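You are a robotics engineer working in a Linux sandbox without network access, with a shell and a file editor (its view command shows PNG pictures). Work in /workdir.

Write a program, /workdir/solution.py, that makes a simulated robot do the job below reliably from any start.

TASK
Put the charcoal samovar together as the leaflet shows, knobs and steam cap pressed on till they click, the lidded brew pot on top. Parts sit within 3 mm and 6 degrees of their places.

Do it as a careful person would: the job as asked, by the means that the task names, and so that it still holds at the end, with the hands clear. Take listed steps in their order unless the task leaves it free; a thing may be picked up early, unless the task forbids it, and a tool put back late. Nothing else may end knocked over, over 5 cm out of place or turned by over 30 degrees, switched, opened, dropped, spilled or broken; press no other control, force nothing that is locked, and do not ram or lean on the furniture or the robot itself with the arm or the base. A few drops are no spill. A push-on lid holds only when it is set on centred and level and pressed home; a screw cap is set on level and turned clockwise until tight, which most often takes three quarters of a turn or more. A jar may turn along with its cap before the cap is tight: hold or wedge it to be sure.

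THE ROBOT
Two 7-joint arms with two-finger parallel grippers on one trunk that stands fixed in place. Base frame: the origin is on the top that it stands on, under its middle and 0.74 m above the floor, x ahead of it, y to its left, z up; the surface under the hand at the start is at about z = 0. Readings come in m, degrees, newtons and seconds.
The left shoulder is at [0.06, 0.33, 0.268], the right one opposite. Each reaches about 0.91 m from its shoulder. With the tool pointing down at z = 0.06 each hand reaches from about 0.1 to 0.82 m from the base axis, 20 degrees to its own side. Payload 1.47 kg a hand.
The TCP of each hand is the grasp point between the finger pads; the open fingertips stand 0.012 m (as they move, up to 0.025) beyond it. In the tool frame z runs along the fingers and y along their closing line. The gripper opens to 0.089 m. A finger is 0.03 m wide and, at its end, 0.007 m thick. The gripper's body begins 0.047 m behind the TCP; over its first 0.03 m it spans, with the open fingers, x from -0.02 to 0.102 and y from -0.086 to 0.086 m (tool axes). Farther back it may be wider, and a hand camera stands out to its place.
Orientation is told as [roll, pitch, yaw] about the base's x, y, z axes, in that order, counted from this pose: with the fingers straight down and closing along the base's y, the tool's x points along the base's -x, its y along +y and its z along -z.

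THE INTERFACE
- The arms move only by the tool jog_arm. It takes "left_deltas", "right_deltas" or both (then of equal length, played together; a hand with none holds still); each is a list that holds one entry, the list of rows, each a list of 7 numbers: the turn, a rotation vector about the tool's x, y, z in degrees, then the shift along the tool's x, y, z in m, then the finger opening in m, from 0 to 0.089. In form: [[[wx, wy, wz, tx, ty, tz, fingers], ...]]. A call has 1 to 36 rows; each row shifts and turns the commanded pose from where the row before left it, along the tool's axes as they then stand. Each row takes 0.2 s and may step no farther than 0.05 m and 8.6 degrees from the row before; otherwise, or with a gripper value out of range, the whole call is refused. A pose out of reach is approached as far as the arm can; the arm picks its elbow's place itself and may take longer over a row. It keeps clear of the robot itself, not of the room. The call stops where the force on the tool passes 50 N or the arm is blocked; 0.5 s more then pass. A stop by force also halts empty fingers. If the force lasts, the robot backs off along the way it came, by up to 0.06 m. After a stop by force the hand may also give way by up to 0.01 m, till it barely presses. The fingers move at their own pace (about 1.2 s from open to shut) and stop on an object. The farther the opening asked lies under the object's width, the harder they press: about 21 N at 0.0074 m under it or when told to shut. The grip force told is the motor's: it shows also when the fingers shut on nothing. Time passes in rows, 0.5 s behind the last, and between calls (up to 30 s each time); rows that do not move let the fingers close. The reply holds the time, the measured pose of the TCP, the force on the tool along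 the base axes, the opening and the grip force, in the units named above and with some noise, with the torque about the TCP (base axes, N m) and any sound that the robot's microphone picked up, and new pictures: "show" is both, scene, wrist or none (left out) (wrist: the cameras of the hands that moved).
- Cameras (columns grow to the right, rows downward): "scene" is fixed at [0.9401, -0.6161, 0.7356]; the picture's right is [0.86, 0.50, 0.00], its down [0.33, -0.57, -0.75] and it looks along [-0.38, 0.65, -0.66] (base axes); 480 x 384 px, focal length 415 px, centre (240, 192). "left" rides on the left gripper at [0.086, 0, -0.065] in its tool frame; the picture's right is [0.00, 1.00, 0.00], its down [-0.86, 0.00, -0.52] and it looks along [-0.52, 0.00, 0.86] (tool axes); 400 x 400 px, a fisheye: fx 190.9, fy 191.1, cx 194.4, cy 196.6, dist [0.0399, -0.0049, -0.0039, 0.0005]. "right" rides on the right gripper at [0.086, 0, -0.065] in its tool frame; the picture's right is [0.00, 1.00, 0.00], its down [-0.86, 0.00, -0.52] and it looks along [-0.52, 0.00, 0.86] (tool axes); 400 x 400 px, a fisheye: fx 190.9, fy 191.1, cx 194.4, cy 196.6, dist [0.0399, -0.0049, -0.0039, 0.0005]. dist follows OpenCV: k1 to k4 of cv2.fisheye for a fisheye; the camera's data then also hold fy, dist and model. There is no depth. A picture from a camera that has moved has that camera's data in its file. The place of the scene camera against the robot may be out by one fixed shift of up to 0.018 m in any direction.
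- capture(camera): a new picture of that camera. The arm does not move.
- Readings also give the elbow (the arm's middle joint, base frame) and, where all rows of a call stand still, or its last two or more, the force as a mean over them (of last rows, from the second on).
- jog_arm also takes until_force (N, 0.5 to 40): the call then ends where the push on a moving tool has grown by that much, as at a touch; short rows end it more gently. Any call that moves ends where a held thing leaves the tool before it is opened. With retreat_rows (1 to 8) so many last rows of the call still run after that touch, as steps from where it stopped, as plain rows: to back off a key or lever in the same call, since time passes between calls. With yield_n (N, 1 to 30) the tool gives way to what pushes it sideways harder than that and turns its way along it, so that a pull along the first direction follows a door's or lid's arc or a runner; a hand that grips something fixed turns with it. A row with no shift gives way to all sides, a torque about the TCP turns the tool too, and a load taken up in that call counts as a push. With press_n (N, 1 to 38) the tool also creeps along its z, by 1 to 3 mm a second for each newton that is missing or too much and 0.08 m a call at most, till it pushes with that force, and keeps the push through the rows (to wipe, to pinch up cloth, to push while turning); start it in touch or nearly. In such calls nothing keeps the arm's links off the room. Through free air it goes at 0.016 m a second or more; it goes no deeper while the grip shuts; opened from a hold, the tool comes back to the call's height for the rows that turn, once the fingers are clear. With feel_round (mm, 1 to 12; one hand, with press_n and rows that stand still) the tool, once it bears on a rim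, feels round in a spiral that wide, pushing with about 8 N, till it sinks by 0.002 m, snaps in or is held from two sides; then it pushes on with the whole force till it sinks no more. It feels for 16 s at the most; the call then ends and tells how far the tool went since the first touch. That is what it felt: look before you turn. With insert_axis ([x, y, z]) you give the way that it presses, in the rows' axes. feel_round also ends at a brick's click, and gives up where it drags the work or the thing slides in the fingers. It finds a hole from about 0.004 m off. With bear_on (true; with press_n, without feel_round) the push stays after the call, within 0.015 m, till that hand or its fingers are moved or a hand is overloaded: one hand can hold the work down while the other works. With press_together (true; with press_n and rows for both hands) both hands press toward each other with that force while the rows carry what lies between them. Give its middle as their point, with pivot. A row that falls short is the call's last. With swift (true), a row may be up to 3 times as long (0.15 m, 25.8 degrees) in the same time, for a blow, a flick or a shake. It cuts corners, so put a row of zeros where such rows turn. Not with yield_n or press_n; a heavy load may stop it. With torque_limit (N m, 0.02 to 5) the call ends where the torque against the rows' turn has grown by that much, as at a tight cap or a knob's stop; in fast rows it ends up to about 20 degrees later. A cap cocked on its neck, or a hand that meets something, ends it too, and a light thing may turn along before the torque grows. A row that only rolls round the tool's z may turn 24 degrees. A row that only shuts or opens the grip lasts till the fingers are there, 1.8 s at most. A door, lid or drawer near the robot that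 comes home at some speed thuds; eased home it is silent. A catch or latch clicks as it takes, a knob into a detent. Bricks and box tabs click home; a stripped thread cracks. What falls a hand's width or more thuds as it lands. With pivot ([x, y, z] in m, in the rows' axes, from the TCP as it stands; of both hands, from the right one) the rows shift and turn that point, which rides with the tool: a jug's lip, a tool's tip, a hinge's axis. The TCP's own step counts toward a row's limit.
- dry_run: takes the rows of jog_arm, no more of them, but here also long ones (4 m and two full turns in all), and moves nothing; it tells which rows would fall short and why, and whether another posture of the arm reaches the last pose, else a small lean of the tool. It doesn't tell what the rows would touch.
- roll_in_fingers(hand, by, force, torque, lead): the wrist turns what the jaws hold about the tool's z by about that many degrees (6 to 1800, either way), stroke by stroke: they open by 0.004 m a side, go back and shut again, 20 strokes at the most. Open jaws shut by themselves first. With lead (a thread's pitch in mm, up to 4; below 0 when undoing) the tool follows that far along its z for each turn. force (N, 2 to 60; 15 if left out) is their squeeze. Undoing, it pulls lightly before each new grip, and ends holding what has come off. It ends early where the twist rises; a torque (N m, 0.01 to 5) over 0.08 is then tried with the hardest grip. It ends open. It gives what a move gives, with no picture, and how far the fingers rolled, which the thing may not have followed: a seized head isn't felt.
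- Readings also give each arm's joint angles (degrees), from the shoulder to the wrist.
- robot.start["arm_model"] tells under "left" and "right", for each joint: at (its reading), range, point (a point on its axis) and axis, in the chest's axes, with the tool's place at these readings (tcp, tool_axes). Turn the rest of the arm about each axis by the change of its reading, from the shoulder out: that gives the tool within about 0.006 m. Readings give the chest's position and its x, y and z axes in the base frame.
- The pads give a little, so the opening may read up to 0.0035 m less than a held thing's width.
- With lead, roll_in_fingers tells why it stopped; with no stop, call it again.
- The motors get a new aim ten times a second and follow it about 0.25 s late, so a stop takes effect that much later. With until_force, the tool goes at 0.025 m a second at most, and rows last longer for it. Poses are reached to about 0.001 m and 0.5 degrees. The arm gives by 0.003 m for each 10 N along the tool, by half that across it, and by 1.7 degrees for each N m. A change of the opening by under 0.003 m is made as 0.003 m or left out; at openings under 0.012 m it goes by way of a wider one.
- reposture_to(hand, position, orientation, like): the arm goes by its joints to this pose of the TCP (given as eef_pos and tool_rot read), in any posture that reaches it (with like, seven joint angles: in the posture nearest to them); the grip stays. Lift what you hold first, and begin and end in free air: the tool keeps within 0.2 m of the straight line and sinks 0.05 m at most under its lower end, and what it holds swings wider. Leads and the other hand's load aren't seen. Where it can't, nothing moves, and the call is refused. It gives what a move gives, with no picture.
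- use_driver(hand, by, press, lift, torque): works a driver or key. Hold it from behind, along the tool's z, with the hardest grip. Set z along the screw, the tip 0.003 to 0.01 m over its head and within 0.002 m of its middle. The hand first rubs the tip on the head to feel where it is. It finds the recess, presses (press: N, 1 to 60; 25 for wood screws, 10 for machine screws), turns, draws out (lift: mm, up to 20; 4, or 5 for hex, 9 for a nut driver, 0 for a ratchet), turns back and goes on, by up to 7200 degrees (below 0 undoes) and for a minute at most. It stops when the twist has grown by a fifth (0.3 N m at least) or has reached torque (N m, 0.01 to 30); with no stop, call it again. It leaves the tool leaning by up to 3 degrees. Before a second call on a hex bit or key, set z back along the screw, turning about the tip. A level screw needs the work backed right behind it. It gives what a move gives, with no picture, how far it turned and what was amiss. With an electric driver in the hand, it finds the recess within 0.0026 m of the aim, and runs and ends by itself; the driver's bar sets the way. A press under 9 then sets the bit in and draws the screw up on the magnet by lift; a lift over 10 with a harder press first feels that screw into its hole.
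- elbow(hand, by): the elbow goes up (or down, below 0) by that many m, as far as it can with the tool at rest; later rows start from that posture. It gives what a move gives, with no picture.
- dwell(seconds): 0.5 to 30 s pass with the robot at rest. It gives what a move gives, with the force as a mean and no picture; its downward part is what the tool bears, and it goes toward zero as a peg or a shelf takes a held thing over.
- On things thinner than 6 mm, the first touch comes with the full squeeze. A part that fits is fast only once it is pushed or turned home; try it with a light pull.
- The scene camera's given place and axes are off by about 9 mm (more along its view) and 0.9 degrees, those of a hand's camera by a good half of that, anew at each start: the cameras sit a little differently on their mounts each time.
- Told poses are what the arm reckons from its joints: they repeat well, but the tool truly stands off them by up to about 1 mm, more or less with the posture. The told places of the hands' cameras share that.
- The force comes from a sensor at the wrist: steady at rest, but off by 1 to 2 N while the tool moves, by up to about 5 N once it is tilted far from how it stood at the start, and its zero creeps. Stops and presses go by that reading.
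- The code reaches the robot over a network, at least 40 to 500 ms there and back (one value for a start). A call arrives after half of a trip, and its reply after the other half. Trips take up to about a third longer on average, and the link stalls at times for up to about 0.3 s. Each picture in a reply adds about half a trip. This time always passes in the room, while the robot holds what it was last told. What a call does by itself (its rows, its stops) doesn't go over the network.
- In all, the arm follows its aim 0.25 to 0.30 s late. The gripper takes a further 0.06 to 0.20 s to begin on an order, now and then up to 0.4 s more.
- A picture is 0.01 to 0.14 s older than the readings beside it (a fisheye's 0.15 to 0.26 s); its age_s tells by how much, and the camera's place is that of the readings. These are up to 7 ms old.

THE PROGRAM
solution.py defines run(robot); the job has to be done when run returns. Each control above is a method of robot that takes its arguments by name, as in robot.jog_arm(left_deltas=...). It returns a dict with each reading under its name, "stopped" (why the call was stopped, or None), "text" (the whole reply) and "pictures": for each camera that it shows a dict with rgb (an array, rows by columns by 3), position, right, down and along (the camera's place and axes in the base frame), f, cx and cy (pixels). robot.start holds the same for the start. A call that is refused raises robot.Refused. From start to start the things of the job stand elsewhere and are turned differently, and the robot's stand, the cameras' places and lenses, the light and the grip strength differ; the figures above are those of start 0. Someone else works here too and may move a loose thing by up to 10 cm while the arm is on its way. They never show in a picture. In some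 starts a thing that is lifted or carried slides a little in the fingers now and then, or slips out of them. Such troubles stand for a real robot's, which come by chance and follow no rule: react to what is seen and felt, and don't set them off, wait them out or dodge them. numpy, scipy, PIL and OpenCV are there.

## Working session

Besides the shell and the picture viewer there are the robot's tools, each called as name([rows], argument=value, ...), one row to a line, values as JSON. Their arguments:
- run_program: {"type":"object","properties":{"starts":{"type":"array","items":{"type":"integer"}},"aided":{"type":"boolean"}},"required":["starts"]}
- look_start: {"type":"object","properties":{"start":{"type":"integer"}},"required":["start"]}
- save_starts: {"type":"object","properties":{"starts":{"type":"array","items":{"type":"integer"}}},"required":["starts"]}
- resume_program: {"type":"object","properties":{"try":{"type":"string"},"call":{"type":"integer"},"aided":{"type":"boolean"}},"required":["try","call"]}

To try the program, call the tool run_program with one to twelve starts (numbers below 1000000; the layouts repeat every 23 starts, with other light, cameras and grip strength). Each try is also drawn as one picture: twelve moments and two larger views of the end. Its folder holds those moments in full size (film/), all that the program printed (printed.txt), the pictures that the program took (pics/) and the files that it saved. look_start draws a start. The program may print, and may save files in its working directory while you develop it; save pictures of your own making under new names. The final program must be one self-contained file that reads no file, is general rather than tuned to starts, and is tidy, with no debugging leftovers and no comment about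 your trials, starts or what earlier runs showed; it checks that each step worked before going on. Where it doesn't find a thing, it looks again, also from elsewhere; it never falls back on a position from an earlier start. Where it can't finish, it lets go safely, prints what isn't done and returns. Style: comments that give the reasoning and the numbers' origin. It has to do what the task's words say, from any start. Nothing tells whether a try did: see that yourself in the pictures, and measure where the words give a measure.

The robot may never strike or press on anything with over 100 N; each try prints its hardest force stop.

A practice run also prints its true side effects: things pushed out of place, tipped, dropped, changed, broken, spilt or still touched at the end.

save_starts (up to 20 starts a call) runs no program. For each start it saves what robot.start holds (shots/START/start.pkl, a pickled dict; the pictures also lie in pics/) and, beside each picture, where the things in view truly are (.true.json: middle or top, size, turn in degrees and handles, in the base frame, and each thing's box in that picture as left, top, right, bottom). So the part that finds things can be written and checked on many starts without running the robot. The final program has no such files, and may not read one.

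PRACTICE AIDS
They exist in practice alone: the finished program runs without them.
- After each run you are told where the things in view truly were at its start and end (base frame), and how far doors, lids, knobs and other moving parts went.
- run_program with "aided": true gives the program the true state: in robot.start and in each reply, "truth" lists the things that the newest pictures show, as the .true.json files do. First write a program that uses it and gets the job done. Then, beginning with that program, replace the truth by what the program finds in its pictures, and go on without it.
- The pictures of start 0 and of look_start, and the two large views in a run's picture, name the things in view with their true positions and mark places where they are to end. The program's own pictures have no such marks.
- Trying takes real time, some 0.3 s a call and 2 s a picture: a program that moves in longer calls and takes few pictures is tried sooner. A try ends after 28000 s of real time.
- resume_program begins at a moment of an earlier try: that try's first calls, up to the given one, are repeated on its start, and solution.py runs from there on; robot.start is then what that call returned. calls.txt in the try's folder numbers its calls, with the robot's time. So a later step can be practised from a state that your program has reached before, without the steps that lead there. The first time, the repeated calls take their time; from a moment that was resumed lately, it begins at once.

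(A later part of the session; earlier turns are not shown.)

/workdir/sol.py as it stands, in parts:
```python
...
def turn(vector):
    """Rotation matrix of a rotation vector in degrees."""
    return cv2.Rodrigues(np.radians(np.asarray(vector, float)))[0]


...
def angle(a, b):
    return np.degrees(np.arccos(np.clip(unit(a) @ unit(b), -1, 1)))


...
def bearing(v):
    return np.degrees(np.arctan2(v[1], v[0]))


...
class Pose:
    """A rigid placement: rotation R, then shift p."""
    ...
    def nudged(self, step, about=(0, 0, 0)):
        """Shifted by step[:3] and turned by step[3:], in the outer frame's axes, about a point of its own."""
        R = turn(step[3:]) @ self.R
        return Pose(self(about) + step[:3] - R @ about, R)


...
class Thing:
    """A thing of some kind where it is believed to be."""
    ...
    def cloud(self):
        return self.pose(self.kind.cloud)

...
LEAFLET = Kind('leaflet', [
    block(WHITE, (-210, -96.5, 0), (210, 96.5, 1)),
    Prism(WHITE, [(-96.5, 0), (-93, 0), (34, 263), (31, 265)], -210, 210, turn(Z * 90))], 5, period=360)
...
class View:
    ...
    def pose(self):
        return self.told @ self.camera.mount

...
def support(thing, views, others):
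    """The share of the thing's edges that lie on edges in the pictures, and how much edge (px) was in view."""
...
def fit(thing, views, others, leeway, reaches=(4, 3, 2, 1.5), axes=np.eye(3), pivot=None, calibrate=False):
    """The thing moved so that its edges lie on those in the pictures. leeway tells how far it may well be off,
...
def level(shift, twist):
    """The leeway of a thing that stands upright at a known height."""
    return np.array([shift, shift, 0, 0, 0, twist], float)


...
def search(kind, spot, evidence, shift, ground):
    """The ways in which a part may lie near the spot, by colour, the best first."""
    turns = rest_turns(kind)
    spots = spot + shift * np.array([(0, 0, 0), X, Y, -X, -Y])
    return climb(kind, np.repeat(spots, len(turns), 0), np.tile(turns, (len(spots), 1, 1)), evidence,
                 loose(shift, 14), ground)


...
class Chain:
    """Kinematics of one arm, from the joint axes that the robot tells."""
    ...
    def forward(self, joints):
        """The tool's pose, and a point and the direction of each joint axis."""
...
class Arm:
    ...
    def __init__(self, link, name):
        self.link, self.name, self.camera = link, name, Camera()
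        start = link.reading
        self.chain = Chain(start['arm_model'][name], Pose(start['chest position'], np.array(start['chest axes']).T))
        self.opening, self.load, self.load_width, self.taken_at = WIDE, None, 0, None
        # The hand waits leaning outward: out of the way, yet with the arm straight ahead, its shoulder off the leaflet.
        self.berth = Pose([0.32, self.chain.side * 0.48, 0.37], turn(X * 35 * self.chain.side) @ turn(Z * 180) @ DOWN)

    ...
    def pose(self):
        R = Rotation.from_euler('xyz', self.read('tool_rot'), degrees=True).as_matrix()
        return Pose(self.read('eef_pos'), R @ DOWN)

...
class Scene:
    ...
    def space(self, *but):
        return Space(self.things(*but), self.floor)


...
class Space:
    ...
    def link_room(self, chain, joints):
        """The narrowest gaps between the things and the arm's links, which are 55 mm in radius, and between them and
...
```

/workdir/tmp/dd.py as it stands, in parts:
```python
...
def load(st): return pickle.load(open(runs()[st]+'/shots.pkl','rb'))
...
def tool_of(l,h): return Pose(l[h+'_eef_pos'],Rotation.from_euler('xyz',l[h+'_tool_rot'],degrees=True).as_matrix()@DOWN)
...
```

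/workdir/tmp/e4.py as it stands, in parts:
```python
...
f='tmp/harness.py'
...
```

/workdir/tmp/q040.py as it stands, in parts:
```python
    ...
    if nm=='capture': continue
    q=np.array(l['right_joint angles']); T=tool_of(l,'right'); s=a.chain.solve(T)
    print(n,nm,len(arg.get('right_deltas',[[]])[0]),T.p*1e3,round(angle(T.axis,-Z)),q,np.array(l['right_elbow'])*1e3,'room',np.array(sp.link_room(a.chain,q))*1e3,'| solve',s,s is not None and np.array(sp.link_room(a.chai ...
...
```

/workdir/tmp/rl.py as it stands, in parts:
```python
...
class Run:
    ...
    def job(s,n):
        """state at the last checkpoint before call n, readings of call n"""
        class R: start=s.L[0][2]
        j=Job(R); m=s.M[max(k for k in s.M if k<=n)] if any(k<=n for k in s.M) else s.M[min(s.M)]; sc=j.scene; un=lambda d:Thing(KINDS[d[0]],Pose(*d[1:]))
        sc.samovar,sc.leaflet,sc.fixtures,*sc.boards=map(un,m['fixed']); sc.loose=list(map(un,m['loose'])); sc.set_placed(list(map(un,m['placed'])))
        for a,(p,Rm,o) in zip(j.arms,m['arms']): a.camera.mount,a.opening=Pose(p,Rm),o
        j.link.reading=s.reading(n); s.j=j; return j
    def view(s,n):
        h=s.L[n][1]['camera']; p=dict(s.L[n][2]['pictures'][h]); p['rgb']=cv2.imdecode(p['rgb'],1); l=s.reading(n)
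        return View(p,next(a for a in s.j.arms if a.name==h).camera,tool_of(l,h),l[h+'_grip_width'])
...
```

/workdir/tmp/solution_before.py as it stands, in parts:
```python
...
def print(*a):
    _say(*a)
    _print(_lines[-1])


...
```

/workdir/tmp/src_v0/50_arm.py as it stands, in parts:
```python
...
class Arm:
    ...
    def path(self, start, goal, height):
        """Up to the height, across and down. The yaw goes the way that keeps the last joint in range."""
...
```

```bash
cd /workdir; grep -l "upper arm\|shoulder" runs/*/calls.txt runs/*/printed.txt runs/*/say.txt 2>/dev/null; ls runs/*/log.pkl | wc -l; ls runs/040_start106 runs/040_start106/film; sed -n 1,12p runs/040_start106/calls.txt | cut -c1-250; ls tmp/*.py | tr '\n' ' '; cat tmp/dd.py
```

```text
runs/007_start14/printed.txt
runs/019_start53/printed.txt
runs/020_start10/printed.txt
runs/020_start18/printed.txt
runs/040_start106/printed.txt
runs/040_start106/say.txt
41
runs/040_start106:
calls.txt
film
film.png
log.pkl
marks.pkl
pics
printed.txt
say.txt
solution.py

runs/040_start106/film:
00_0s.png
01_35s.png
02_80s.png
03_154s.png
04_223s.png
05_309s.png
06_386s.png
07_543s.png
08_758s.png
09_940s.png
10_1108s.png
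11_1239s.png
1 3.8 s reposture_to
2 5.5 s reposture_to
3 5.9 s capture
4 8.8 s reposture_to
5 9.1 s capture
6 11.2 s reposture_to
7 11.5 s capture
8 13.5 s reposture_to
9 13.9 s capture
10 16.7 s reposture_to
11 17.1 s capture
12 19.3 s reposture_to
tmp/60_plan_028.py tmp/acc.py tmp/aided_assembly.py tmp/bd.py tmp/bd2.py tmp/bd3.py tmp/bd4.py tmp/c1.py tmp/c10.py tmp/c2.py tmp/c3.py tmp/c4.py tmp/c5.py tmp/c6.py tmp/c7.py tmp/c8.py tmp/c9.py tmp/collect.py tmp/d1.py tmp/dd.py tmp/ds.py tmp/e1.py tmp/e2.py tmp/e3.py tmp/e4.py tmp/e5.py tmp/ed.py tmp/end.py tmp/g1.py tmp/h1.py tmp/h2.py tmp/h3.py tmp/h4.py tmp/h5.py tmp/h6.py tmp/harness.py tmp/k1.py tmp/k106.py tmp/k2.py tmp/k3.py tmp/ld1.py tmp/ld2.py tmp/ld3.py tmp/lg.py tmp/list.py tmp/m_parts.py tmp/m_sam.py tmp/mkload.py tmp/mv.py tmp/nf.py tmp/old_sol.py tmp/ortho.py tmp/p1.py tmp/p105.py tmp/p106.py tmp/p106b.py tmp/p112.py tmp/p2.py tmp/pt.py tmp/q040.py tmp/q1.py tmp/q105.py tmp/q105b.py tmp/q105c.py tmp/q105d.py tmp/q106k.py tmp/q2.py tmp/q3.py tmp/q4.py tmp/reach.py tmp/rl.py tmp/rp.py tmp/s1.py tmp/s2.py tmp/s3.py tmp/sams.py tmp/se.py tmp/sheet.py tmp/sheet2.py tmp/sl.py tmp/slides.py tmp/sol_027.py tmp/sol_033.py tmp/sol_036.py tmp/solution_before.py tmp/st.py tmp/t1.py tmp/t2.py tmp/t3.py tmp/t3b.py tmp/t4.py tmp/t5.py tmp/t6.py tmp/t7.py tmp/t8.py tmp/t9.py tmp/te.py tmp/u1.py tmp/u2.py tmp/u3.py tmp/u4.py tmp/u5.py tmp/u6.py tmp/u7.py tmp/u8.py tmp/v1.py tmp/v10.py tmp/v11.py tmp/v2.py tmp/v3.py tmp/v4.py tmp/v5.py tmp/v6.py tmp/v7.py tmp/v8.py tmp/v9.py tmp/w1.py tmp/w2.py tmp/w3.py tmp/x1.py tmp/x2.py tmp/x3.py tmp/x4.py tmp/y1.py tmp/y2.py tmp/y3.py """dataset access on top of sol kinds"""
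from dv import *
import glob,re
def runs(): return {int(re.search(r'start(\d+)',d).group(1)):d for d in sorted(glob.glob('/workdir/runs/01[12]_start*'))}
def load(st): return pickle.load(open(runs()[st]+'/shots.pkl','rb'))
MOUNT=pickle.load(open('/workdir/tmp/mounts.pkl','rb'))
KIND={'ring lid':LID,'samovar crown':CROWN,'brew pot lid':POT_LID,'little brew pot':POT,'wooden grip':GRIP,'copper flue':FLUE,'steam cap':CAP,'black lid knob':KNOB,'tap key':KEY,'charcoal samovar':SAMOVAR,'samovar leaflet':LEAFLET,'polishing board':BOARD,'drying board':BOARD}
def tool_of(l,h): return Pose(l[h+'_eef_pos'],Rotation.from_euler('xyz',l[h+'_tool_rot'],degrees=True).as_matrix()@DOWN)
def tpose(t):
    R=turn(Z*t['yaw'])
    if t['name']=='wooden grip': return Pose(t['centre'],R@turn(X*90))
    if t['name']=='charcoal samovar': return Pose([*t['centre'][:2],0],R)@Pose([0,.0284,0])
    P=Pose([*t['centre'][:2],round(t['centre'][2]-t['size'][2]/2,2 if t['centre'][2]<.075 else 4)],R)
    return P
def views_of(S,cams,tag,hand=None):
    return [View(r['pictures'][h],cams[h],tool_of(l,h),l[h+'_grip_width']) for t,h,r,l in S if t==tag and hand in(None,h)]
def cams_of(st=None):
    c={h:Camera() for h in('left','right')}
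    if st is not None:
        for h in c: c[h].mount=mount6(MOUNT[st][h])
    return c
def truth_of(S,tag,hand=None):
    T={}
    for t,h,r,l in S:
        if t==tag and hand in(None,h):
            for n in {u['name'] for u in r['truth']}:
                L=[u for u in r['truth'] if u['name']==n]
                if len(L)>=len(T.get(n,[])): T[n]=L
    return T
def draw(v,things,centre,half,n=300):
    im,to=crop(v,centre,half,n)
    for t in things: dots(im,to(outline(t,v,[o for o in things if o is not t])[0]))
    return im
```

```bash
cd /workdir; grep -h "upper arm" runs/007_start14/printed.txt runs/019_start53/printed.txt runs/020_start1[08]/printed.txt | cut -c1-260; cat > tmp/ua.py <<'E'
"""where the leaflet's top edge was in the upper arm's frame, over all logged runs"""
from rl import *
import json,re
np.set_printoptions(precision=1,suppress=True,linewidth=200)
TOP=np.array([LEAFLET.cloud[LEAFLET.cloud[:,2]>.2]])[0]
rows=[]
for d in sorted(glob.glob('runs/0*')):
    if not os.path.exists(d+'/log.pkl'): continue
    try: L=pickle.load(open(d+'/log.pkl','rb')); st=int(re.search(r'start(\d+)',d)[1]); start=L[0][2]; start['arm_model']
    except Exception as e: print(d,'skip',repr(e)); continue
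    u=[t for t in json.load(open(f'shots/{st%23}/pics/000_scene.true.json'))['things'] if t['name']=='samovar leaflet'][0]
    ch={h:Chain(start['arm_model'][h],Pose(start['chest position'],np.array(start['chest axes']).T)) for h in('left','right')}
    cur=(list(u['centre']),u['yaw']); prev={}; seg=[]
    for n,(nm,arg,l) in enumerate(L):
        if isinstance(l,str): continue
        for t in l.get('truth') or []:
            if t['name']=='samovar leaflet' and (list(t['centre']),t['yaw'])!=cur:
                print(d,n,'leaflet',cur,'->',t['centre'],t['yaw']); cur=(list(t['centre']),t['yaw'])
        if nm=='capture': continue
        P=Pose([*cur[0][:2],0],turn(Z*cur[1]))(TOP)
        for h in ch:
            if h+'_joint angles' not in l: continue
            q=np.array(l[h+'_joint angles']); 
            if h in prev and abs(q-prev[h]).max()<.3 and not l.get('stopped'): continue
            prev[h]=q
            _,pts,ax=ch[h].forward(q); w=-np.sign(ax[1,1])*ch[h].side*ax[1]; up=ax[2]*np.sign(ax[2]@(pts[3]-pts[0])); f=np.cross(up,w); f*=np.sign(f[0]) 
            loc=(P-pts[0])@np.column_stack([up,f,w]); loc=loc[np.linalg.norm(loc,axis=1)<.26]
            hit='upper arm' in str(l.get('stopped'))
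            if len(loc): rows.append((d,n,h,q,hit,loc))
            if hit: print('HIT',d,n,h,q,loc[np.argsort(np.linalg.norm(loc,axis=1))[:1]]*1e3)
pickle.dump(rows,open('tmp/ua.pkl','wb')); print(len(rows))
print(ch['right'].points*1e3,ch['right'].axes,ch['right'].at)
E
./py tmp/ua.py
```

```text
STOPPED stopped in row 5 (right hand): the arm was blocked (upper arm on something outside); the commanded pose is now the measured one
STOPPED stopped in row 5 (right hand): the arm was blocked (upper arm on something outside); the commanded pose is now the measured one
STOPPED stopped in row 7 (right hand): the arm was blocked (upper arm on something outside); the commanded pose is now the measured one
STOPPED stopped in row 5 (right hand): the arm was blocked (upper arm on something outside); the commanded pose is now the measured one
STOPPED stopped in row 8 (right hand): the arm was blocked (upper arm on something outside); the commanded pose is now the measured one
STOPPED stopped in row 4 (right hand): the arm was blocked (upper arm on something outside); the commanded pose is now the measured one
Trying again: the right arm was stopped: stopped in row 10 (right hand): the arm was blocked (upper arm on something outside); the commanded pose is now the measured one.
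Trying again: the right arm was stopped: stopped in row 5 (right hand): the arm was blocked (upper arm on something outside); the commanded pose is now the measured one.
PROBE right -20 54 [-20.5, 52.5, 1.1, 45.1, -1.8, 35.3, 0.9] stopped in row 5 (right hand): the arm was blocked (upper arm on something outside); the commanded pose is now the measured one
right -20 the right arm was stopped: stopped (right hand): the arm was blocked (upper arm on something outside); the commanded pose is now the measured one
PROBE right -10 58 [-11.2, 56.7, 2.6, 45.3, -2.4, 35.0, 0.8] stopped in row 5 (right hand): the arm was blocked (upper arm on something outside); the commanded pose is now the measured one
PROBE right -2 58 [-3.3, 57.7, 2.8, 44.4, -3.5, 35.7, 1.3] stopped in row 5 (right hand): the arm was blocked (upper arm on something outside); the commanded pose is now the measured one
PROBE right 5 62 [4.6, 58.0, 0.6, 44.5, -0.5, 35.9, 0.0] stopped in row 2 (right hand): the arm was blocked (upper arm on something outside); the commanded pose is now the measured one
PROBE right 13 62 [12.3, 57.0, 1.8, 49.3, -2.5, 33.9, 1.3] stopped in row 5 (right hand): the arm was blocked (upper arm on something outside); the commanded pose is now the measured one
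PROBE right 25 70 [25.0, 63.6, 0.6, 52.4, -1.2, 32.1, 1.1] stopped in row 5 (right hand): the arm was blocked (upper arm on something outside); the commanded pose is now the measured one
PROBE right -20 58 [-20.6, 57.6, 1.1, 44.3, -1.5, 35.7, 0.6] stopped in row 5 (right hand): the arm was blocked (upper arm on something outside); the commanded pose is now the measured one
PROBE right -10 62 [-10.8, 57.9, 1.8, 45.0, -2.4, 35.2, 1.1] stopped in row 3 (right hand): the arm was blocked (upper arm on something outside); the commanded pose is now the measured one
PROBE right -2 62 [-3.2, 56.9, 2.5, 48.1, -3.0, 34.7, 1.0] stopped in row 4 (right hand): the arm was blocked (upper arm on something outside); the commanded pose is now the measured one
PROBE right 5 66 [3.7, 59.9, 3.0, 50.5, -3.7, 33.3, 1.6] stopped in row 3 (right hand): the arm was blocked (upper arm on something outside); the commanded pose is now the measured one
runs/016_start44 241 leaflet ([0.197, -0.039, 0.133], 96.0) -> [0.21, -0.031, 0.133] 99.0
runs/017_start39 663 leaflet ([0.213, -0.059, 0.133], 91.0) -> [0.216, -0.062, 0.133] 92.0
runs/018_start30 1 leaflet ([0.2, -0.038, 0.133], 90.0) -> [0.204, -0.041, 0.133] 91.0
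runs/018_start30 65 leaflet ([0.204, -0.041, 0.133], 91.0) -> [0.203, -0.041, 0.133] 91.0
runs/018_start30 74 leaflet ([0.203, -0.041, 0.133], 91.0) -> [0.209, -0.044, 0.133] 92.0
runs/018_start30 75 leaflet ([0.209, -0.044, 0.133], 92.0) -> [0.211, -0.044, 0.133] 93.0
runs/018_start30 76 leaflet ([0.211, -0.044, 0.133], 93.0) -> [0.212, -0.044, 0.133] 93.0
runs/018_start30 77 leaflet ([0.212, -0.044, 0.133], 93.0) -> [0.212, -0.045, 0.133] 93.0
runs/018_start30 78 leaflet ([0.212, -0.045, 0.133], 93.0) -> [0.213, -0.045, 0.133] 93.0
runs/018_start30 101 leaflet ([0.213, -0.045, 0.133], 93.0) -> [0.213, -0.045, 0.133] 94.0
runs/018_start30 137 leaflet ([0.213, -0.045, 0.133], 94.0) -> [0.214, -0.045, 0.133] 94.0
runs/018_start30 171 leaflet ([0.214, -0.045, 0.133], 94.0) -> [0.216, -0.045, 0.133] 94.0
runs/019_start53 1 leaflet ([0.2, -0.038, 0.133], 90.0) -> [0.204, -0.041, 0.133] 91.0
runs/019_start53 65 leaflet ([0.204, -0.041, 0.133], 91.0) -> [0.202, -0.037, 0.133] 91.0
runs/019_start53 66 leaflet ([0.202, -0.037, 0.133], 91.0) -> [0.202, -0.036, 0.133] 91.0
runs/019_start53 67 leaflet ([0.202, -0.036, 0.133], 91.0) -> [0.201, -0.036, 0.133] 90.0
HIT runs/019_start53 109 left [-28.5 -39.4  -1.3 134.1  -0.7  85.4 -29.5] [[-16.4  13.6 189. ]]
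HIT runs/019_start53 109 right [11.7 57.9  1.9 59.5  1.2 71.9 15. ] [[99.7 76.6 59.8]]
HIT runs/019_start53 111 left [-28.5 -39.4  -1.3 134.1  -0.7  85.4 -29.5] [[-16.4  13.6 189. ]]
HIT runs/019_start53 111 right [11.7 58.   1.9 34.4  1.1 96.1 15.6] [[99.8 76.4 59.8]]
HIT runs/019_start53 112 left [-28.5 -39.4  -1.3 134.2  -0.8  85.4 -29.5] [[-16.4  13.6 189. ]]
HIT runs/019_start53 112 right [11.7 58.   1.8 33.5  1.  96.6 15.6] [[99.8 76.4 59.8]]
runs/019_start53 127 leaflet ([0.201, -0.036, 0.133], 90.0) -> [0.207, -0.04, 0.133] 90.0
runs/019_start53 275 leaflet ([0.207, -0.04, 0.133], 90.0) -> [0.21, -0.042, 0.133] 92.0
runs/021_start26 1 leaflet ([0.192, -0.014, 0.133], 82.0) -> [0.211, -0.017, 0.133] 86.0
runs/022_start38 1 leaflet ([0.196, -0.037, 0.133], 91.0) -> [0.2, -0.039, 0.133] 92.0
runs/022_start49 2 leaflet ([0.192, -0.014, 0.133], 82.0) -> [0.21, -0.016, 0.133] 85.0
runs/024_start77 1 leaflet ([0.198, -0.03, 0.133], 89.0) -> [0.204, -0.032, 0.133] 90.0
runs/024_start77 129 leaflet ([0.204, -0.032, 0.133], 90.0) -> [0.204, -0.033, 0.133] 91.0
runs/024_start79 2 leaflet ([0.188, -0.057, 0.133], 86.0) -> [0.205, -0.066, 0.133] 91.0
runs/024_start79 417 leaflet ([0.205, -0.066, 0.133], 91.0) -> [0.206, -0.066, 0.133] 91.0
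runs/024_start87 0 leaflet ([0.238, -0.1, 0.133], 87.0) -> [0.238, -0.099, 0.133] 87.0
runs/024_start88 1 leaflet ([0.212, -0.046, 0.133], 83.0) -> [0.218, -0.048, 0.139] 84.0
runs/024_start88 25 leaflet ([0.218, -0.048, 0.139], 84.0) -> [0.208, -0.047, 0.133] 84.0
runs/024_start88 82 leaflet ([0.208, -0.047, 0.133], 84.0) -> [0.215, -0.049, 0.139] 85.0
runs/024_start88 91 leaflet ([0.215, -0.049, 0.139], 85.0) -> [0.205, -0.048, 0.133] 85.0
runs/024_start88 147 leaflet ([0.205, -0.048, 0.133], 85.0) -> [0.211, -0.05, 0.139] 86.0
runs/024_start88 179 leaflet ([0.211, -0.05, 0.139], 86.0) -> [0.201, -0.049, 0.133] 86.0
runs/024_start88 190 leaflet ([0.201, -0.049, 0.133], 86.0) -> [0.208, -0.051, 0.139] 87.0
runs/024_start88 197 leaflet ([0.208, -0.051, 0.139], 87.0) -> [0.208, -0.056, 0.133] 89.0
runs/024_start88 198 leaflet ([0.208, -0.056, 0.133], 89.0) -> [0.208, -0.057, 0.133] 90.0
runs/025_start79 2 leaflet ([0.188, -0.057, 0.133], 86.0) -> [0.206, -0.066, 0.133] 91.0
runs/025_start87 0 leaflet ([0.238, -0.1, 0.133], 87.0) -> [0.238, -0.099, 0.133] 87.0
runs/026_start78 1 leaflet ([0.186, -0.039, 0.133], 88.0) -> [0.2, -0.047, 0.133] 92.0
runs/026_start78 569 leaflet ([0.2, -0.047, 0.133], 92.0) -> [0.216, -0.04, 0.133] 96.0
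HIT runs/040_start106 87 left [ -3.5 -43.4   0.6 137.2 -34.9  85.1  -0.4] [[-88.8  88.1 173.4]]
HIT runs/040_start106 87 right [ -17.1   39.7    2.6   90.4   51.8   85.6 -134.5] [[ 42.6  69.8 103.8]]
runs/040_start106 99 leaflet ([0.213, -0.047, 0.133], 86.0) -> [0.217, -0.011, 0.133] 84.0
17266
[[  59.9 -329.8  268. ]
 [  59.9 -329.8  268. ]
 [ -10.4 -534.7  465.3]
 [  30.5 -520.3  494.9]
 [ 313.5 -326.3  569.6]
 [ 313.5 -326.3  569.6]
 [ 371.4 -276.4  473. ]] [[ 0.   0.   1. ]
 [-0.9  0.3  0. ]
 [-0.2 -0.7  0.7]
 [-0.6  0.7  0.5]
 [ 0.8  0.7  0. ]
 [-0.7  0.8  0. ]
 [ 0.   0.  -1. ]] [  71.1  -47.7  -40.4  128.6  -28.5   90.9 -139.1]
```

View /workdir/runs/040_start106/film/09_940s.png

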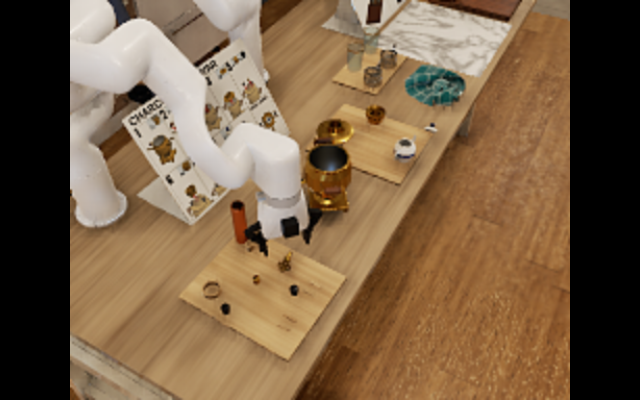

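```bash
cd /workdir; cat > tmp/ua2.py <<'E'
from rl import *
import json,re
np.set_printoptions(precision=1,suppress=True,linewidth=220)
rows=pickle.load(open('tmp/ua.pkl','rb'))
free=np.vstack([r[5] for r in rows if not r[4] and int(r[0][5:8])>=27 and not r[0].startswith('runs/040')])*1e3
print('least f among free points (u rows, w columns 40..160)')
print('     ',*['%4d'%w for w in range(40,170,10)])
for u in range(-20,220,15):
    out=[]
    for w in range(40,170,10):
        m=(abs(free[:,0]-u)<7.5)&(abs(free[:,2]-w)<5)&(free[:,1]>0)
        out.append('%4d'%free[m,1].min() if m.any() else '   .')
    print('%4d '%u,*out)
for r in rows:
    if r[4] and r[2]=='right':
        loc=r[5]*1e3; loc=loc[(loc[:,2]<170)&(loc[:,1]<95)]; print(r[0],r[1],r[3]); print(loc[np.argsort(loc[:,2])][::max(len(loc)//10,1)].T)
E
./py tmp/ua2.py; grep -h "leaflet" runs/020_start10/printed.txt runs/020_start18/printed.txt | head; grep -h PROBE runs/020_start10/printed.txt | cut -c1-100;  grep -h PROBE runs/020_start18/printed.txt | cut -c1-100; tail -40 runs/020_start10/solution.py
```

```text
least f among free points (u rows, w columns 40..160)
        40   50   60   70   80   90  100  110  120  130  140  150  160
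 -20    94   93   84   72   64   59   57   56   55   54   52   51   50
  -5    96   93   88   78   64   59   57   56   53   49   48   48   47
  10   101   93   87   74   68   63   62   61   58   49   48   44   33
  25    97   94   81   76   64   64   63   62   55   54   55   39   32
  40    92   96   80   65   59   59   59   59   57   58   57   50   50
  55    83   86   90   61   57   57   57   57   57   58   58   58   58
  70   100   96   91   85   81   78   71   78   77   78   79   79   79
  85   100   91   83   83   76   76   77   77   77   78   78   78   79
 100    97  101   86   87   88   78   78   90   90   79   79   84   86
 115   103  110   97   87   78   78   79   83   86   78   78   81   83
 130   101  104  108  114  107   82   84   88   91   89   89   88   87
 145   124  125  108  109  112  103   95   89   80   79   79   79   78
 160   103  121  118  111  105   75   75   75   75   75   75   75   75
 175   106  107  110  113  128   74   74   74   74   74   74   74   74
 190   129  132  129  114  117  120  123  134  136    .    .    .    .
 205   125  141    .    .  140  141  123  126    .    .    .    .    .
runs/019_start53 109 [11.7 57.9  1.9 59.5  1.2 71.9 15. ]
[[102.1 103.  101.9 103.1 108.8 106.  111.7 110.5 117.5 115.6 122.6]
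 [ 86.2  88.6  69.9  77.5  78.7  92.8  94.1  75.3  77.3  78.5  80.6]
 [ 58.3  64.4  67.8  78.6  90.4 102.4 114.2 116.8 135.7 146.1 165.1]]
runs/019_start53 111 [11.7 58.   1.9 34.4  1.1 96.1 15.6]
[[102.2 103.1 102.  103.3 109.  106.2 111.9 110.6 117.6 115.8 122.7]
 [ 86.1  88.5  69.8  77.3  78.6  92.6  93.9  75.1  77.1  78.3  80.4]
 [ 58.3  64.4  67.8  78.6  90.4 102.4 114.2 116.8 135.7 146.1 165.1]]
runs/019_start53 112 [11.7 58.   1.8 33.5  1.  96.6 15.6]
[[102.2 103.1 102.  103.3 109.  106.2 111.9 110.6 117.6 115.8 122.7]
 [ 86.1  88.5  69.8  77.3  78.6  92.6  93.9  75.1  77.1  78.3  80.4]
 [ 58.3  64.4  67.8  78.6  90.4 102.4 114.2 116.8 135.7 146.1 165.1]]
runs/040_start106 87 [ -17.1   39.7    2.6   90.4   51.8   85.6 -134.5]
[[ 42.6  34.1  45.5  43.2  38.3  38.5  40.3  34.6  39.2  24.1]
 [ 69.8  87.9  68.6  59.9  77.9  63.1  56.4  73.4  53.4  81.6]
 [103.8 105.8 110.6 120.1 124.2 134.7 139.6 149.  159.2 162. ]]
{'name': 'samovar leaflet', 'centre': [0.188, -0.057, 0.133], 'size': [0.42, 0.193, 0.265], 'yaw': 86.0, 'tilt': 0, 'foot_top_z': [0.0, 0.265]}
{'name': 'samovar leaflet', 'centre': [0.238, -0.1, 0.133], 'size': [0.42, 0.193, 0.265], 'yaw': 87.0, 'tilt': 0, 'foot_top_z': [0.0, 0.265]}
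PROBE right -20 54 [-20.5, 52.5, 1.1, 45.1, -1.8, 35.3, 0.9] stopped in row 5 (right hand): the arm 
PROBE right -10 58 [-11.2, 56.7, 2.6, 45.3, -2.4, 35.0, 0.8] stopped in row 5 (right hand): the arm 
PROBE right -2 58 [-3.3, 57.7, 2.8, 44.4, -3.5, 35.7, 1.3] stopped in row 5 (right hand): the arm wa
PROBE right 5 62 [4.6, 58.0, 0.6, 44.5, -0.5, 35.9, 0.0] stopped in row 2 (right hand): the arm was 
PROBE right 13 38 [11.7, 36.9, 2.4, 46.7, -2.2, 34.1, 0.9] None
PROBE right 13 62 [12.3, 57.0, 1.8, 49.3, -2.5, 33.9, 1.3] stopped in row 5 (right hand): the arm wa
PROBE right 25 70 [25.0, 63.6, 0.6, 52.4, -1.2, 32.1, 1.1] stopped in row 5 (right hand): the arm wa
PROBE right -20 58 [-20.6, 57.6, 1.1, 44.3, -1.5, 35.7, 0.6] stopped in row 5 (right hand): the arm 
PROBE right -10 62 [-10.8, 57.9, 1.8, 45.0, -2.4, 35.2, 1.1] stopped in row 3 (right hand): the arm 
PROBE right -2 62 [-3.2, 56.9, 2.5, 48.1, -3.0, 34.7, 1.0] stopped in row 4 (right hand): the arm wa
PROBE right 5 66 [3.7, 59.9, 3.0, 50.5, -3.7, 33.3, 1.6] stopped in row 3 (right hand): the arm was 
    try:
        job.free_hands()
        job.park(job.arms)
    except Trouble as trouble:
        print(f'The hands are not clear: {trouble}.')


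def run(robot):
    link = Link(robot)
    arms = [Arm(link, n) for n in ('left', 'right')]
    u = [u for u in robot.start['truth'] if 'leaflet' in u['name']][0]
    print(u)
    for a in arms:
        a.swing_to(a.berth, a.chain.solve(a.berth))
    for a, j1s in ((arms[1], (-20, -10, -2, 5, 13, 25, 40)), (arms[0], (25, 40))):
        for j1 in j1s:
            q = np.array([j1, 36., 0, 45, 0, 35, 0])
            try:
                a.swing_to(a.chain.forward(q)[0], q)
                for j2 in range(38, 72, 4):
                    steps, now = [], a.pose
                    for k in (-3, -2, -1, 0):
                        q[1] = j2 + k if j2 > 38 else 38 + k / 2
                        g = a.chain.forward(q)[0]
                        steps.append(np.r_[turn_of(now.R.T @ g.R), (g.p - now.p) @ now.R])
                        now = g
                    s = a.jog(steps + [np.zeros(6)])
                    r = a.read('joint angles')
                    if s or abs(r[1] - j2) > 1:
                        print('PROBE', a.name, j1, j2, r.round(1).tolist(), s)
                    if s:
                        break
                else:
                    print('FREE', a.name, j1, r.round(1).tolist())
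                q[1] = 36
                a.swing_to(a.chain.forward(q)[0], q)
            except Trouble as t:
                print(a.name, j1, t)
        a.swing_to(a.berth, a.chain.solve(a.berth))
    raise RuntimeError("probe only")
```

```bash
cd /workdir; cat > tmp/ua3.py <<'E'
from rl import *
import json,re,collections
np.set_printoptions(precision=1,suppress=True,linewidth=220)
rows=pickle.load(open('tmp/ua.pkl','rb'))
C=collections.defaultdict(list)
for d,n,h,q,hit,loc in rows:
    if int(d[5:8])<27: continue
    loc=loc*1e3; m=(loc[:,0]>30)&(loc[:,0]<120)&(loc[:,2]<140)&(loc[:,1]>0)&(loc[:,1]<72)
    if m.any(): k=np.flatnonzero(m)[loc[m,1].argmin()]; C[d].append((loc[k,1],n,h,q[:3],loc[k],hit))
for d,v in C.items():
    print(d,len(v))
    for x in sorted(v,key=lambda x:x[0])[:4]: print('    ',*x[1:])
# probes
st=pickle.load(open('shots/18/start.pkl','rb')); ch=Chain(st['arm_model']['right'],Pose(st['chest position'],np.array(st['chest axes']).T))
edge=np.array([(x,0.033,.265) for x in np.arange(-.21,0,.015)])
print(LEAFLET.cloud[LEAFLET.cloud[:,2]>.2649][:2])
def show(c,yaw,q):
    P=Pose([*c,0],turn(Z*yaw))(edge); _,pts,ax=ch.forward(np.array(q,float)); w=-np.sign(ax[1,1])*ch.side*ax[1]; up=ax[2]*np.sign(ax[2]@(pts[3]-pts[0])); f=np.cross(up,w); f*=np.sign(f[0])
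    loc=(P-pts[0])@np.column_stack([up,f,w])*1e3; print(q[:3],' '.join('(%.0f %.0f %.0f)'%tuple(p) for p in loc[loc[:,2]<165][::2]))
for name,c,yaw in(('020_start10',(.205,-.066),91),('020_start18',(.238,-.1),87)):
    print(name)
    for l in open(f'runs/{name}/printed.txt'):
        if l.startswith('PROBE') and 'stopped' in l: show(c,yaw,eval(l[l.index('['):l.index(']')+1]))
        elif l.startswith('FREE'): print(l.strip())
show((.213,-.047),86,[-17.1,39.7,2.6,90,0,0,0])
show((.201,-.036),90,[11.7,57.9,1.9,60,0,0,0])
E
./py tmp/ua3.py; grep -h "truly" runs/020_start1[08]/*.txt | head -3
```

```text
runs/030_start75 1
     188 left [-5.6 36.7  1.8] [ 45.5  67.5 139.4] False
runs/032_start83 6
     107 right [-11.5  37.7   0.3] [ 47.6  68.  139.4] False
     104 right [-11.2  38.    0. ] [ 48.5  68.3 138.9] False
     97 right [-12.3  33.7   1.3] [ 40.6  69.7 133.3] False
     110 right [-11.6  35.2   0.3] [ 44.5  69.8 139.5] False
runs/034_start102 16
     65 right [-2.3 46.  -0.1] [52.  57.2 76.4] False
     68 right [-2.3 46.   0. ] [52.  57.2 76.4] False
     66 right [-2.2 46.1  0. ] [52.2 57.2 76.3] False
     71 right [-2.4 43.6  0.1] [49.5 59.2 76.6] False
runs/034_start95 26
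     157 right [-3.8 32.  -1.1] [ 30.2  56.1 123.3] False
     161 right [-3.  32.9  0.3] [ 30.4  56.4 123.6] False
     413 right [-0.2 39.   2.4] [ 40.   57.5 120.4] False
     416 right [-0.3 36.5  2.6] [ 37.3  59.  120.5] False
runs/034_start99 12
     683 right [-11.4  40.6   0.9] [ 48.5  64.3 137.9] False
     685 right [-11.4  38.6   1. ] [ 46.2  65.9 137.9] False
     699 right [-8.3 43.  -2. ] [ 56.2  67.6 133.4] False
     700 right [-8.2 42.9 -2.1] [ 56.2  67.8 133.2] False
runs/035_start95 3
     59 right [ 3.1 33.1  2.7] [ 37.4  66.7 115.7] False
     54 right [ 5.8 33.9  6.1] [ 41.3  70.7 112. ] False
     55 right [ 6.1 34.   6. ] [ 41.8  71.1 111.6] False
runs/038_start106 4
     106 right [-10.8  38.1  -0.5] [ 49.1  69.2 138.4] False
     98 right [-12.5  33.8   1.7] [ 40.4  69.4 133.6] False
     105 right [-10.7  38.   -0.7] [ 49.2  69.4 138.2] False
     108 right [-10.8  35.7  -0.6] [ 46.2  71.2 138.4] False
runs/040_start106 9
     95 right [-14.7  51.4  -2. ] [ 55.5  50.7 136.6] False
     96 right [-15.   48.8  -1.7] [ 52.6  52.7 137. ] False
     87 right [-17.1  39.7   2.6] [ 40.3  56.4 139.6] True
     93 right [-11.6  49.8  -1.6] [ 60.6  56.5 139.5] False
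[[0.2 0.  0.3]
 [0.2 0.  0.3]]
020_start10
[-20.5, 52.5, 1.1] (69 57 90) (61 50 118) (52 43 146)
[-11.2, 56.7, 2.6] (85 59 75) (79 56 104) (74 52 133) (69 49 163)
[-3.3, 57.7, 2.8] (93 63 60) (92 61 90) (90 60 120) (88 59 150)
[4.6, 58.0, 0.6] (100 66 44) (101 67 74) (103 68 104) (105 69 134) (106 70 164)
[12.3, 57.0, 1.8] (103 70 27) (108 73 57) (113 77 86) (117 80 116) (122 83 145)
[25.0, 63.6, 0.6] (113 59 -1) (124 65 27) (135 70 54) (146 75 82) (156 81 109) (167 86 136) (178 92 164)
FREE right 40 [39.6, 69.3, 1.0, 46.3, -1.7, 34.2, 0.8]
FREE left 25 [24.3, 69.9, 1.7, 45.1, -2.2, 34.8, 1.2]
FREE left 40 [39.7, 70.0, 0.7, 45.0, -1.1, 34.9, 0.4]
020_start18
[-20.6, 57.6, 1.1] (98 66 68) (90 61 96) (83 56 125) (75 51 153)
[-10.8, 57.9, 1.8] (106 70 47) (103 68 76) (100 66 106) (96 64 136)
[-3.2, 56.9, 2.5] (109 75 29) (109 75 59) (109 75 89) (109 75 119) (109 75 149)
[3.7, 59.9, 3.0] (115 70 13) (118 72 43) (121 74 73) (125 76 103) (128 77 132) (131 79 162)
FREE right 13 [12.9, 70.2, 0.2, 44.8, -0.5, 34.9, 0.2]
FREE right 25 [23.7, 69.9, 2.9, 45.5, -3.5, 34.4, 0.9]
FREE right 40 [39.4, 70.2, 1.4, 44.8, -2.2, 35.1, 0.7]
FREE left 25 [24.5, 70.1, 1.0, 44.8, -1.2, 35.0, 0.5]
FREE left 40 [39.7, 69.8, 0.7, 45.4, -1.4, 34.6, 0.6]
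[-17.1, 39.7, 2.6] (48 62 103) (44 57 133) (39 52 162)
[11.7, 57.9, 1.9] (102 68 60) (108 71 90) (113 74 119) (118 77 148)
```

```bash
cd /workdir; cat > tmp/ua4.py <<'E'
from rl import *
np.set_printoptions(precision=1,suppress=True,linewidth=220)
for run in sys.argv[1:]:
    r=Run(run); j=r.job(len(r.L)-1); sc=j.scene
    caps=[n for n in range(len(r.L)) if r.L[n][0]=='capture']
    print(run,'believed',sc.leaflet.pose.p*1e3,round(bearing(sc.leaflet.pose.R[:,0]),1))
    V=[(n,r.view(n)) for n in caps]; V=[(n,v) for n,v in V if support(sc.leaflet,[v],[sc.samovar])[1]>250]
    for k in range(0,len(V)-3,6):
        vs=[v for n,v in V[k:k+6]]
        f=max((fit(Thing(LEAFLET,sc.leaflet.pose.nudged(np.array([x,y,0,0,0,yaw]))),vs,[sc.samovar],level(.02,6),(8,5,3,2)) for x,y,yaw in((0,0,0),(.01,0,3),(.005,.015,0))),key=lambda t:support(t,vs,[sc.samovar])[0])
        print('   ',V[k][0],V[min(k+5,len(V)-1)][0],f.pose.p*1e3,round(bearing(f.pose.R[:,0]),1),round(support(f,vs,[sc.samovar])[0],2),flush=True)
E
./py tmp/ua4.py 034_start102 034_start95 > tmp/o1.txt & ./py tmp/ua4.py 034_start99 032_start83; wait; cat tmp/o1.txt; ./py - <<'E'
import json
for st in range(23):
    u=[t for t in json.load(open(f'shots/{st}/pics/000_scene.true.json'))['things'] if t['name']=='samovar leaflet'][0]; print(st,u['centre'][:2],u['yaw'],end=' | ')
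E
```

```text
034_start99 believed [197.6 -39.    0. ] 89.9
    7 19 [196.4 -38.5   0. ] 89.7 0.78
    21 40 [197.5 -39.2   0. ] 90.1 0.78
    44 118 [197.6 -39.3   0. ] 89.7 0.81
    121 152 [194.9 -38.9   0. ] 89.6 0.69
    159 169 [196.2 -39.3   0. ] 89.7 0.8
    171 206 [197.3 -38.5   0. ] 89.5 0.7
    208 223 [194.8 -39.5   0. ] 89.4 0.79
    225 243 [196.4 -38.2   0. ] 89.3 0.76
    247 271 [194.9 -39.5   0. ] 89.6 0.82
    278 288 [194.8 -39.    0. ] 89.3 0.82
    290 329 [194.4 -36.3   0. ] 89.5 0.76
    331 348 [194.4 -39.3   0. ] 89.2 0.84
    350 370 [194.2 -38.8   0. ] 89.0 0.77
    386 540 [193.2 -24.1   0. ] 87.9 0.74
    549 600 [193.5 -23.9   0. ] 88.5 0.73
    609 663 [192.4 -23.6   0. ] 88.3 0.71
    665 762 [193.5 -21.4   0. ] 88.2 0.73
    764 804 [193.  -22.2   0. ] 88.7 0.49
    806 874 [194.9 -23.4   0. ] 88.1 0.76
032_start83 believed [209.4 -47.4   0. ] 86.7
    7 19 [205.  -48.8   0. ] 86.4 0.72
    21 36 [209.4 -47.    0. ] 86.5 0.72
    38 86 [209.7 -47.    0. ] 86.6 0.63
    114 158 [208.5 -46.7   0. ] 86.3 0.74
    169 199 [209.8 -46.5   0. ] 86.4 0.71
    209 287 [208.4 -46.7   0. ] 86.2 0.6
    290 412 [210.4 -47.6   0. ] 86.2 0.64
    423 462 [208.1 -47.2   0. ] 86.5 0.53
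    464 509 [208.3 -46.6   0. ] 86.5 0.75
    511 538 [209.7 -47.2   0. ] 86.5 0.62
034_start102 believed [186.2 -57.6   0. ] 86.3
    5 16 [181.7 -57.9   0. ] 85.8 0.73
    20 37 [185.8 -56.8   0. ] 86.1 0.72
    40 100 [186.7 -56.4   0. ] 86.6 0.65
    118 162 [191.5 -58.8   0. ] 87.2 0.7
    173 199 [190.7 -57.8   0. ] 87.3 0.79
    209 235 [189.7 -61.1   0. ] 87.3 0.67
    237 281 [189.1 -58.1   0. ] 87.5 0.71
    452 494 [189.4 -60.    0. ] 87.2 0.51
    503 542 [190.3 -59.4   0. ] 87.5 0.8
    554 571 [191.4 -58.5   0. ] 87.5 0.68
034_start95 believed [189.5 -13.4   0. ] 82.0
    6 20 [190.7 -12.4   0. ] 82.1 0.65
    28 38 [188.5 -12.8   0. ] 81.7 0.71
    42 62 [190.2 -12.7   0. ] 81.6 0.77
    68 111 [189.  -13.1   0. ] 81.5 0.74
    136 203 [187.  -12.7   0. ] 81.7 0.7
    223 266 [191.5 -12.3   0. ] 82.1 0.68
    268 379 [191.1 -12.3   0. ] 82.2 0.84
    420 511 [190.8 -12.4   0. ] 81.8 0.75
    543 595 [192.5 -12.3   0. ] 82.4 0.56
    597 634 [194.5 -13.3   0. ] 82.0 0.78
    636 666 [194.6 -11.9   0. ] 81.9 0.73
0 [0.2, -0.03] 92.0 | 1 [0.246, -0.042] 90.0 | 2 [0.225, -0.021] 84.0 | 3 [0.192, -0.014] 82.0 | 4 [0.198, -0.011] 93.0 | 5 [0.216, -0.008] 100.0 | 6 [0.223, -0.002] 100.0 | 7 [0.2, -0.038] 90.0 | 8 [0.198, -0.03] 89.0 | 9 [0.186, -0.039] 88.0 | 10 [0.188, -0.057] 86.0 | 11 [0.213, -0.051] 98.0 | 12 [0.186, -0.004] 88.0 | 13 [0.2, -0.044] 96.0 | 14 [0.213, -0.047] 86.0 | 15 [0.196, -0.037] 91.0 | 16 [0.213, -0.059] 91.0 | 17 [0.208, -0.026] 102.0 | 18 [0.238, -0.1] 87.0 | 19 [0.212, -0.046] 83.0 | 20 [0.191, -0.005] 90.0 | 21 [0.197, -0.039] 96.0 | 22 [0.19, -0.035] 97.0 | 
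```

```bash
cd /workdir; cat > tmp/ua5.py <<'E'
from rl import *
np.set_printoptions(precision=1,suppress=True,linewidth=220)
run,a,b=sys.argv[1],int(sys.argv[2]),int(sys.argv[3])
r=Run(run); j=r.job(a); sc=j.scene; sp=sc.space(); arm=j.arms[1]; ch=arm.chain
edge=sc.leaflet.pose(np.array([(x,0.033,.265) for x in np.arange(-.21,0,.005)]))
for n in range(a,b):
    nm,arg,l=r.L[n]
    if nm=='capture' or isinstance(l,str): continue
    q=np.array(l['right_joint angles']); T=tool_of(l,'right')
    _,pts,ax=ch.forward(q); w=-np.sign(ax[1,1])*ch.side*ax[1]; up=ax[2]*np.sign(ax[2]@(pts[3]-pts[0])); f=np.cross(up,w); f*=np.sign(f[0])
    loc=(edge-pts[0])@np.column_stack([up,f,w])*1e3
    A,B=np.array([0,0,90.]),np.array([190.,0,0]); t=np.clip((loc-A)@(B-A)/((B-A)@(B-A)),0,1); d=np.linalg.norm(loc-A-t[:,None]*(B-A),axis=1)
    print(n,nm[:4],T.p*1e3,round(angle(T.axis,-Z)),q[:4],'room',np.array(sp.link_room(ch,q))*1e3,'corner',loc[0],'diag %.0f'%d.min(),l['stopped'] and l['stopped'][:20] or '')
E
./py tmp/ua5.py 034_start99 368 390; grep -n "^\[ 3[6-9][0-9]" runs/034_start99/say.txt | cut -c1-150; ./py tmp/ua5.py 040_start106 376 396;
```

```text
368 repo [ 482.8 -188.7  197.3] 0 [ 15.1  -2.6   3.3 125.2] room [66.2 67. ] corner [ -8.5 121.7  50.9] diag 128 
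369 jog_ [ 483.  -188.6  172. ] 0 [ 15.1  -0.7   3.5 127.4] room [66.2 67. ] corner [ -4.5 121.9  50.9] diag 127 
371 jog_ [ 483.3 -188.9  195.2] 0 [ 15.1  -2.4   3.5 125.4] room [66.2 67. ] corner [ -8.1 121.7  50.9] diag 128 
372 jog_ [ 483.3 -188.9  195. ] 0 [ 15.1  -2.4   3.5 125.4] room [66.2 67. ] corner [ -8.1 121.7  50.9] diag 128 
373 repo [ 317.3 -248.8  195. ] 10 [ 16.3 -29.8   0.3 148.6] room [66.2 68.2] corner [-63.7 105.2  48.3] diag 130 
374 jog_ [ 317.3 -248.9   69.6] 10 [ 16.1 -14.    0.9 159.6] room [60.8 68. ] corner [-32.6 118.4  48.8] diag 129 
376 jog_ [ 311.6 -249.    26.6] 10 [ 16.3  -5.8   1.1 162.1] room [37.1 68.2] corner [-15.4 122.1  48.3] diag 130 
377 jog_ [ 308.8 -249.9   25.4] 10 [ 16.3  -5.8   1.  162.3] room [36.3 68.2] corner [-15.4 122.1  48.3] diag 130 
378 jog_ [ 308.9 -249.8   25. ] 10 [ 16.3  -6.1   1.2 162.7] room [34.5 68.2] corner [-16.1 122.   48.3] diag 130 
379 jog_ [ 309.4 -250.6   24.9] 10 [ 16.2  -5.7   1.1 162.2] room [36.6 68.1] corner [-15.2 122.   48.6] diag 130 
380 jog_ [ 309.9 -250.2   25.3] 10 [ 16.2  -5.8   1.3 162.3] room [35.9 68.1] corner [-15.4 122.   48.6] diag 130 
382 jog_ [ 309.1 -250.3   50.4] 10 [ 16.2 -11.6   1.3 161.8] room [45.7 68.1] corner [-27.7 119.8  48.6] diag 130 
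383 jog_ [ 309.8 -249.8  200.8] 10 [ 15.8 -31.7   1.2 148.9] room [66.2 67.7] corner [-67.  102.7  49.4] diag 129 
384 repo [ 564.8 -266.8  200.6] 10 [ 7.4 16.6 -0.4 98.8] room [63.3 58.1] corner [ 29.7 110.1  66.8] diag 110 
385 jog_ [ 563.9 -265.8   69.6] 10 [  7.4  26.1  -0.2 107.9] room [58.2 58.1] corner [ 47.5 103.7  66.8] diag 104 
387 jog_ [ 565.1 -266.    60.1] 9 [  7.2  26.8  -0.1 108.8] room [57.7 57.9] corner [ 48.6 102.9  67.2] diag 103 
388 jog_ [ 565.4 -266.2   35.5] 9 [  7.2  29.5  -0.1 109.2] room [55.8 57.9] corner [ 53.4 100.5  67.2] diag 101 stopped in row 15 (r
389 jog_ [ 565.4 -266.2   35.5] 9 [  7.2  29.5  -0.1 109.2] room [55.8 57.9] corner [ 53.4 100.5  67.2] diag 101 
114:[ 363   784s] examine wooden grip [ 306.7 -250.4    9. ] merit 0.68 truth?
115:[ 370   796s]   track True [[0.7, 1947.24], [0.65, 298.75]] truth?
116:[ 370   796s]   sits True [-0.6  0.4  0.6] deg 1.3 truth?
117:[ 370   796s] CHECKED
118:[ 370   796s] plan wooden grip ASIDE tilt 90 right cost 2.8 lean 10 10 w 55.0 open 75 67 gcost 1.60
119:[ 381   820s]   rest share 0.53 moved [ 0.7  0.1 -0.1] [-0.1  0.   0. ] truth?
120:[ 382   822s]   taken w 54.7 grip 27.8 hover truth?
121:[ 386   833s]   load share 0.62 moved [-0.4  0.   0.1] [ 0.1 -0.7 -0. ] truth?
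122:[ 388   838s]     touch 3 short by [ 0.5 -0.   8.2] F [-0.4  0.4  0. ]
123:[ 390   841s]   put aside [ 562.9 -266.6   19.2] tilt 90
124:[ 390   841s] -- step 1 wooden grip
377 jog_ [ 563.1 -270.5   40.2] 41 [-10.3  31.9   2.6 111.1] room [56.7 25.9] corner [45.7 79.1 92.3] diag 82 
378 jog_ [ 563.1 -270.7   40.4] 41 [-10.3  31.9   2.6 111.1] room [56.7 25.9] corner [45.7 79.1 92.3] diag 82 
380 jog_ [ 563.1 -270.6   65.6] 41 [-10.3  28.7   2.3 111.4] room [58.2 25.9] corner [41.2 81.5 92.3] diag 84 
381 jog_ [ 563.  -271.6  215.5] 41 [-10.7  14.7   0.9 106.3] room [62.8 24.8] corner [20.1 88.5 93. ] diag 89 
382 repo [ 609.1 -278.1  215.4] 60 [-17.3  32.5   2.1  88.3] room [58.5 10.9] corner [ 40.1  68.6 102.8] diag 74 
383 jog_ [ 608.9 -277.8  129.8] 60 [-17.1  39.7   2.6  90.4] room [36.9 11.4] corner [ 48.6  63.3 102.5] diag 71 stopped in row 10 (r
384 jog_ [ 609.1 -277.9  210. ] 60 [-18.2  32.8   3.3  88.6] room [57.6  9.6] corner [ 39.6  67.  104. ] diag 73 
385 repo [ 570.9 -275.   209.3] 60 [-13.6  36.3  -1.1  81.9] room [47.1 18.5] corner [48.4 71.  97.4] diag 76 
386 jog_ [ 570.5 -274.3   84.9] 60 [-13.4  47.1  -0.1  84.2] room [14.7 19. ] corner [61.1 60.9 97.1] diag 69 
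388 jog_ [ 571.5 -275.4   75.6] 58 [-12.6  47.   -0.5  84.9] room [15.  21.1] corner [62.  61.9 95.9] diag 70 
389 jog_ [ 571.2 -274.    50.7] 58 [-11.6  49.8  -1.6  84.3] room [ 6.6 22.3] corner [66.2 59.9 94.4] diag 68 stopped in row 15 (r
390 jog_ [ 571.2 -274.    50.6] 58 [-11.6  49.8  -1.6  84.3] room [ 6.6 22.3] corner [66.2 59.9 94.4] diag 68 
391 jog_ [ 586.2 -309.    74.5] 58 [-14.7  51.4  -2.   77. ] room [ 1.8 15.5] corner [63.7 54.7 99.1] diag 65 
392 jog_ [ 586.1 -308.7   99.1] 58 [-15.   48.8  -1.7  77.5] room [ 9.6 15.6] corner [60.8 57.2 99.5] diag 67 
393 jog_ [ 586.2 -308.7   98.9] 58 [-15.   48.9  -1.7  77.4] room [ 9.3 15.6] corner [60.9 57.1 99.5] diag 67 
394 repo [ 319.5 -480.2  370. ] 35 [ -3.4 -43.4   0.3 137.1] room [64.  44.2] corner [-72.1  71.9  80.7] diag 102 
395 repo [ 319.7 -480.2  370. ] 35 [ -3.4 -43.3   0.4 137. ] room [64.  44.2] corner [-72.   72.   80.7] diag 102 
```

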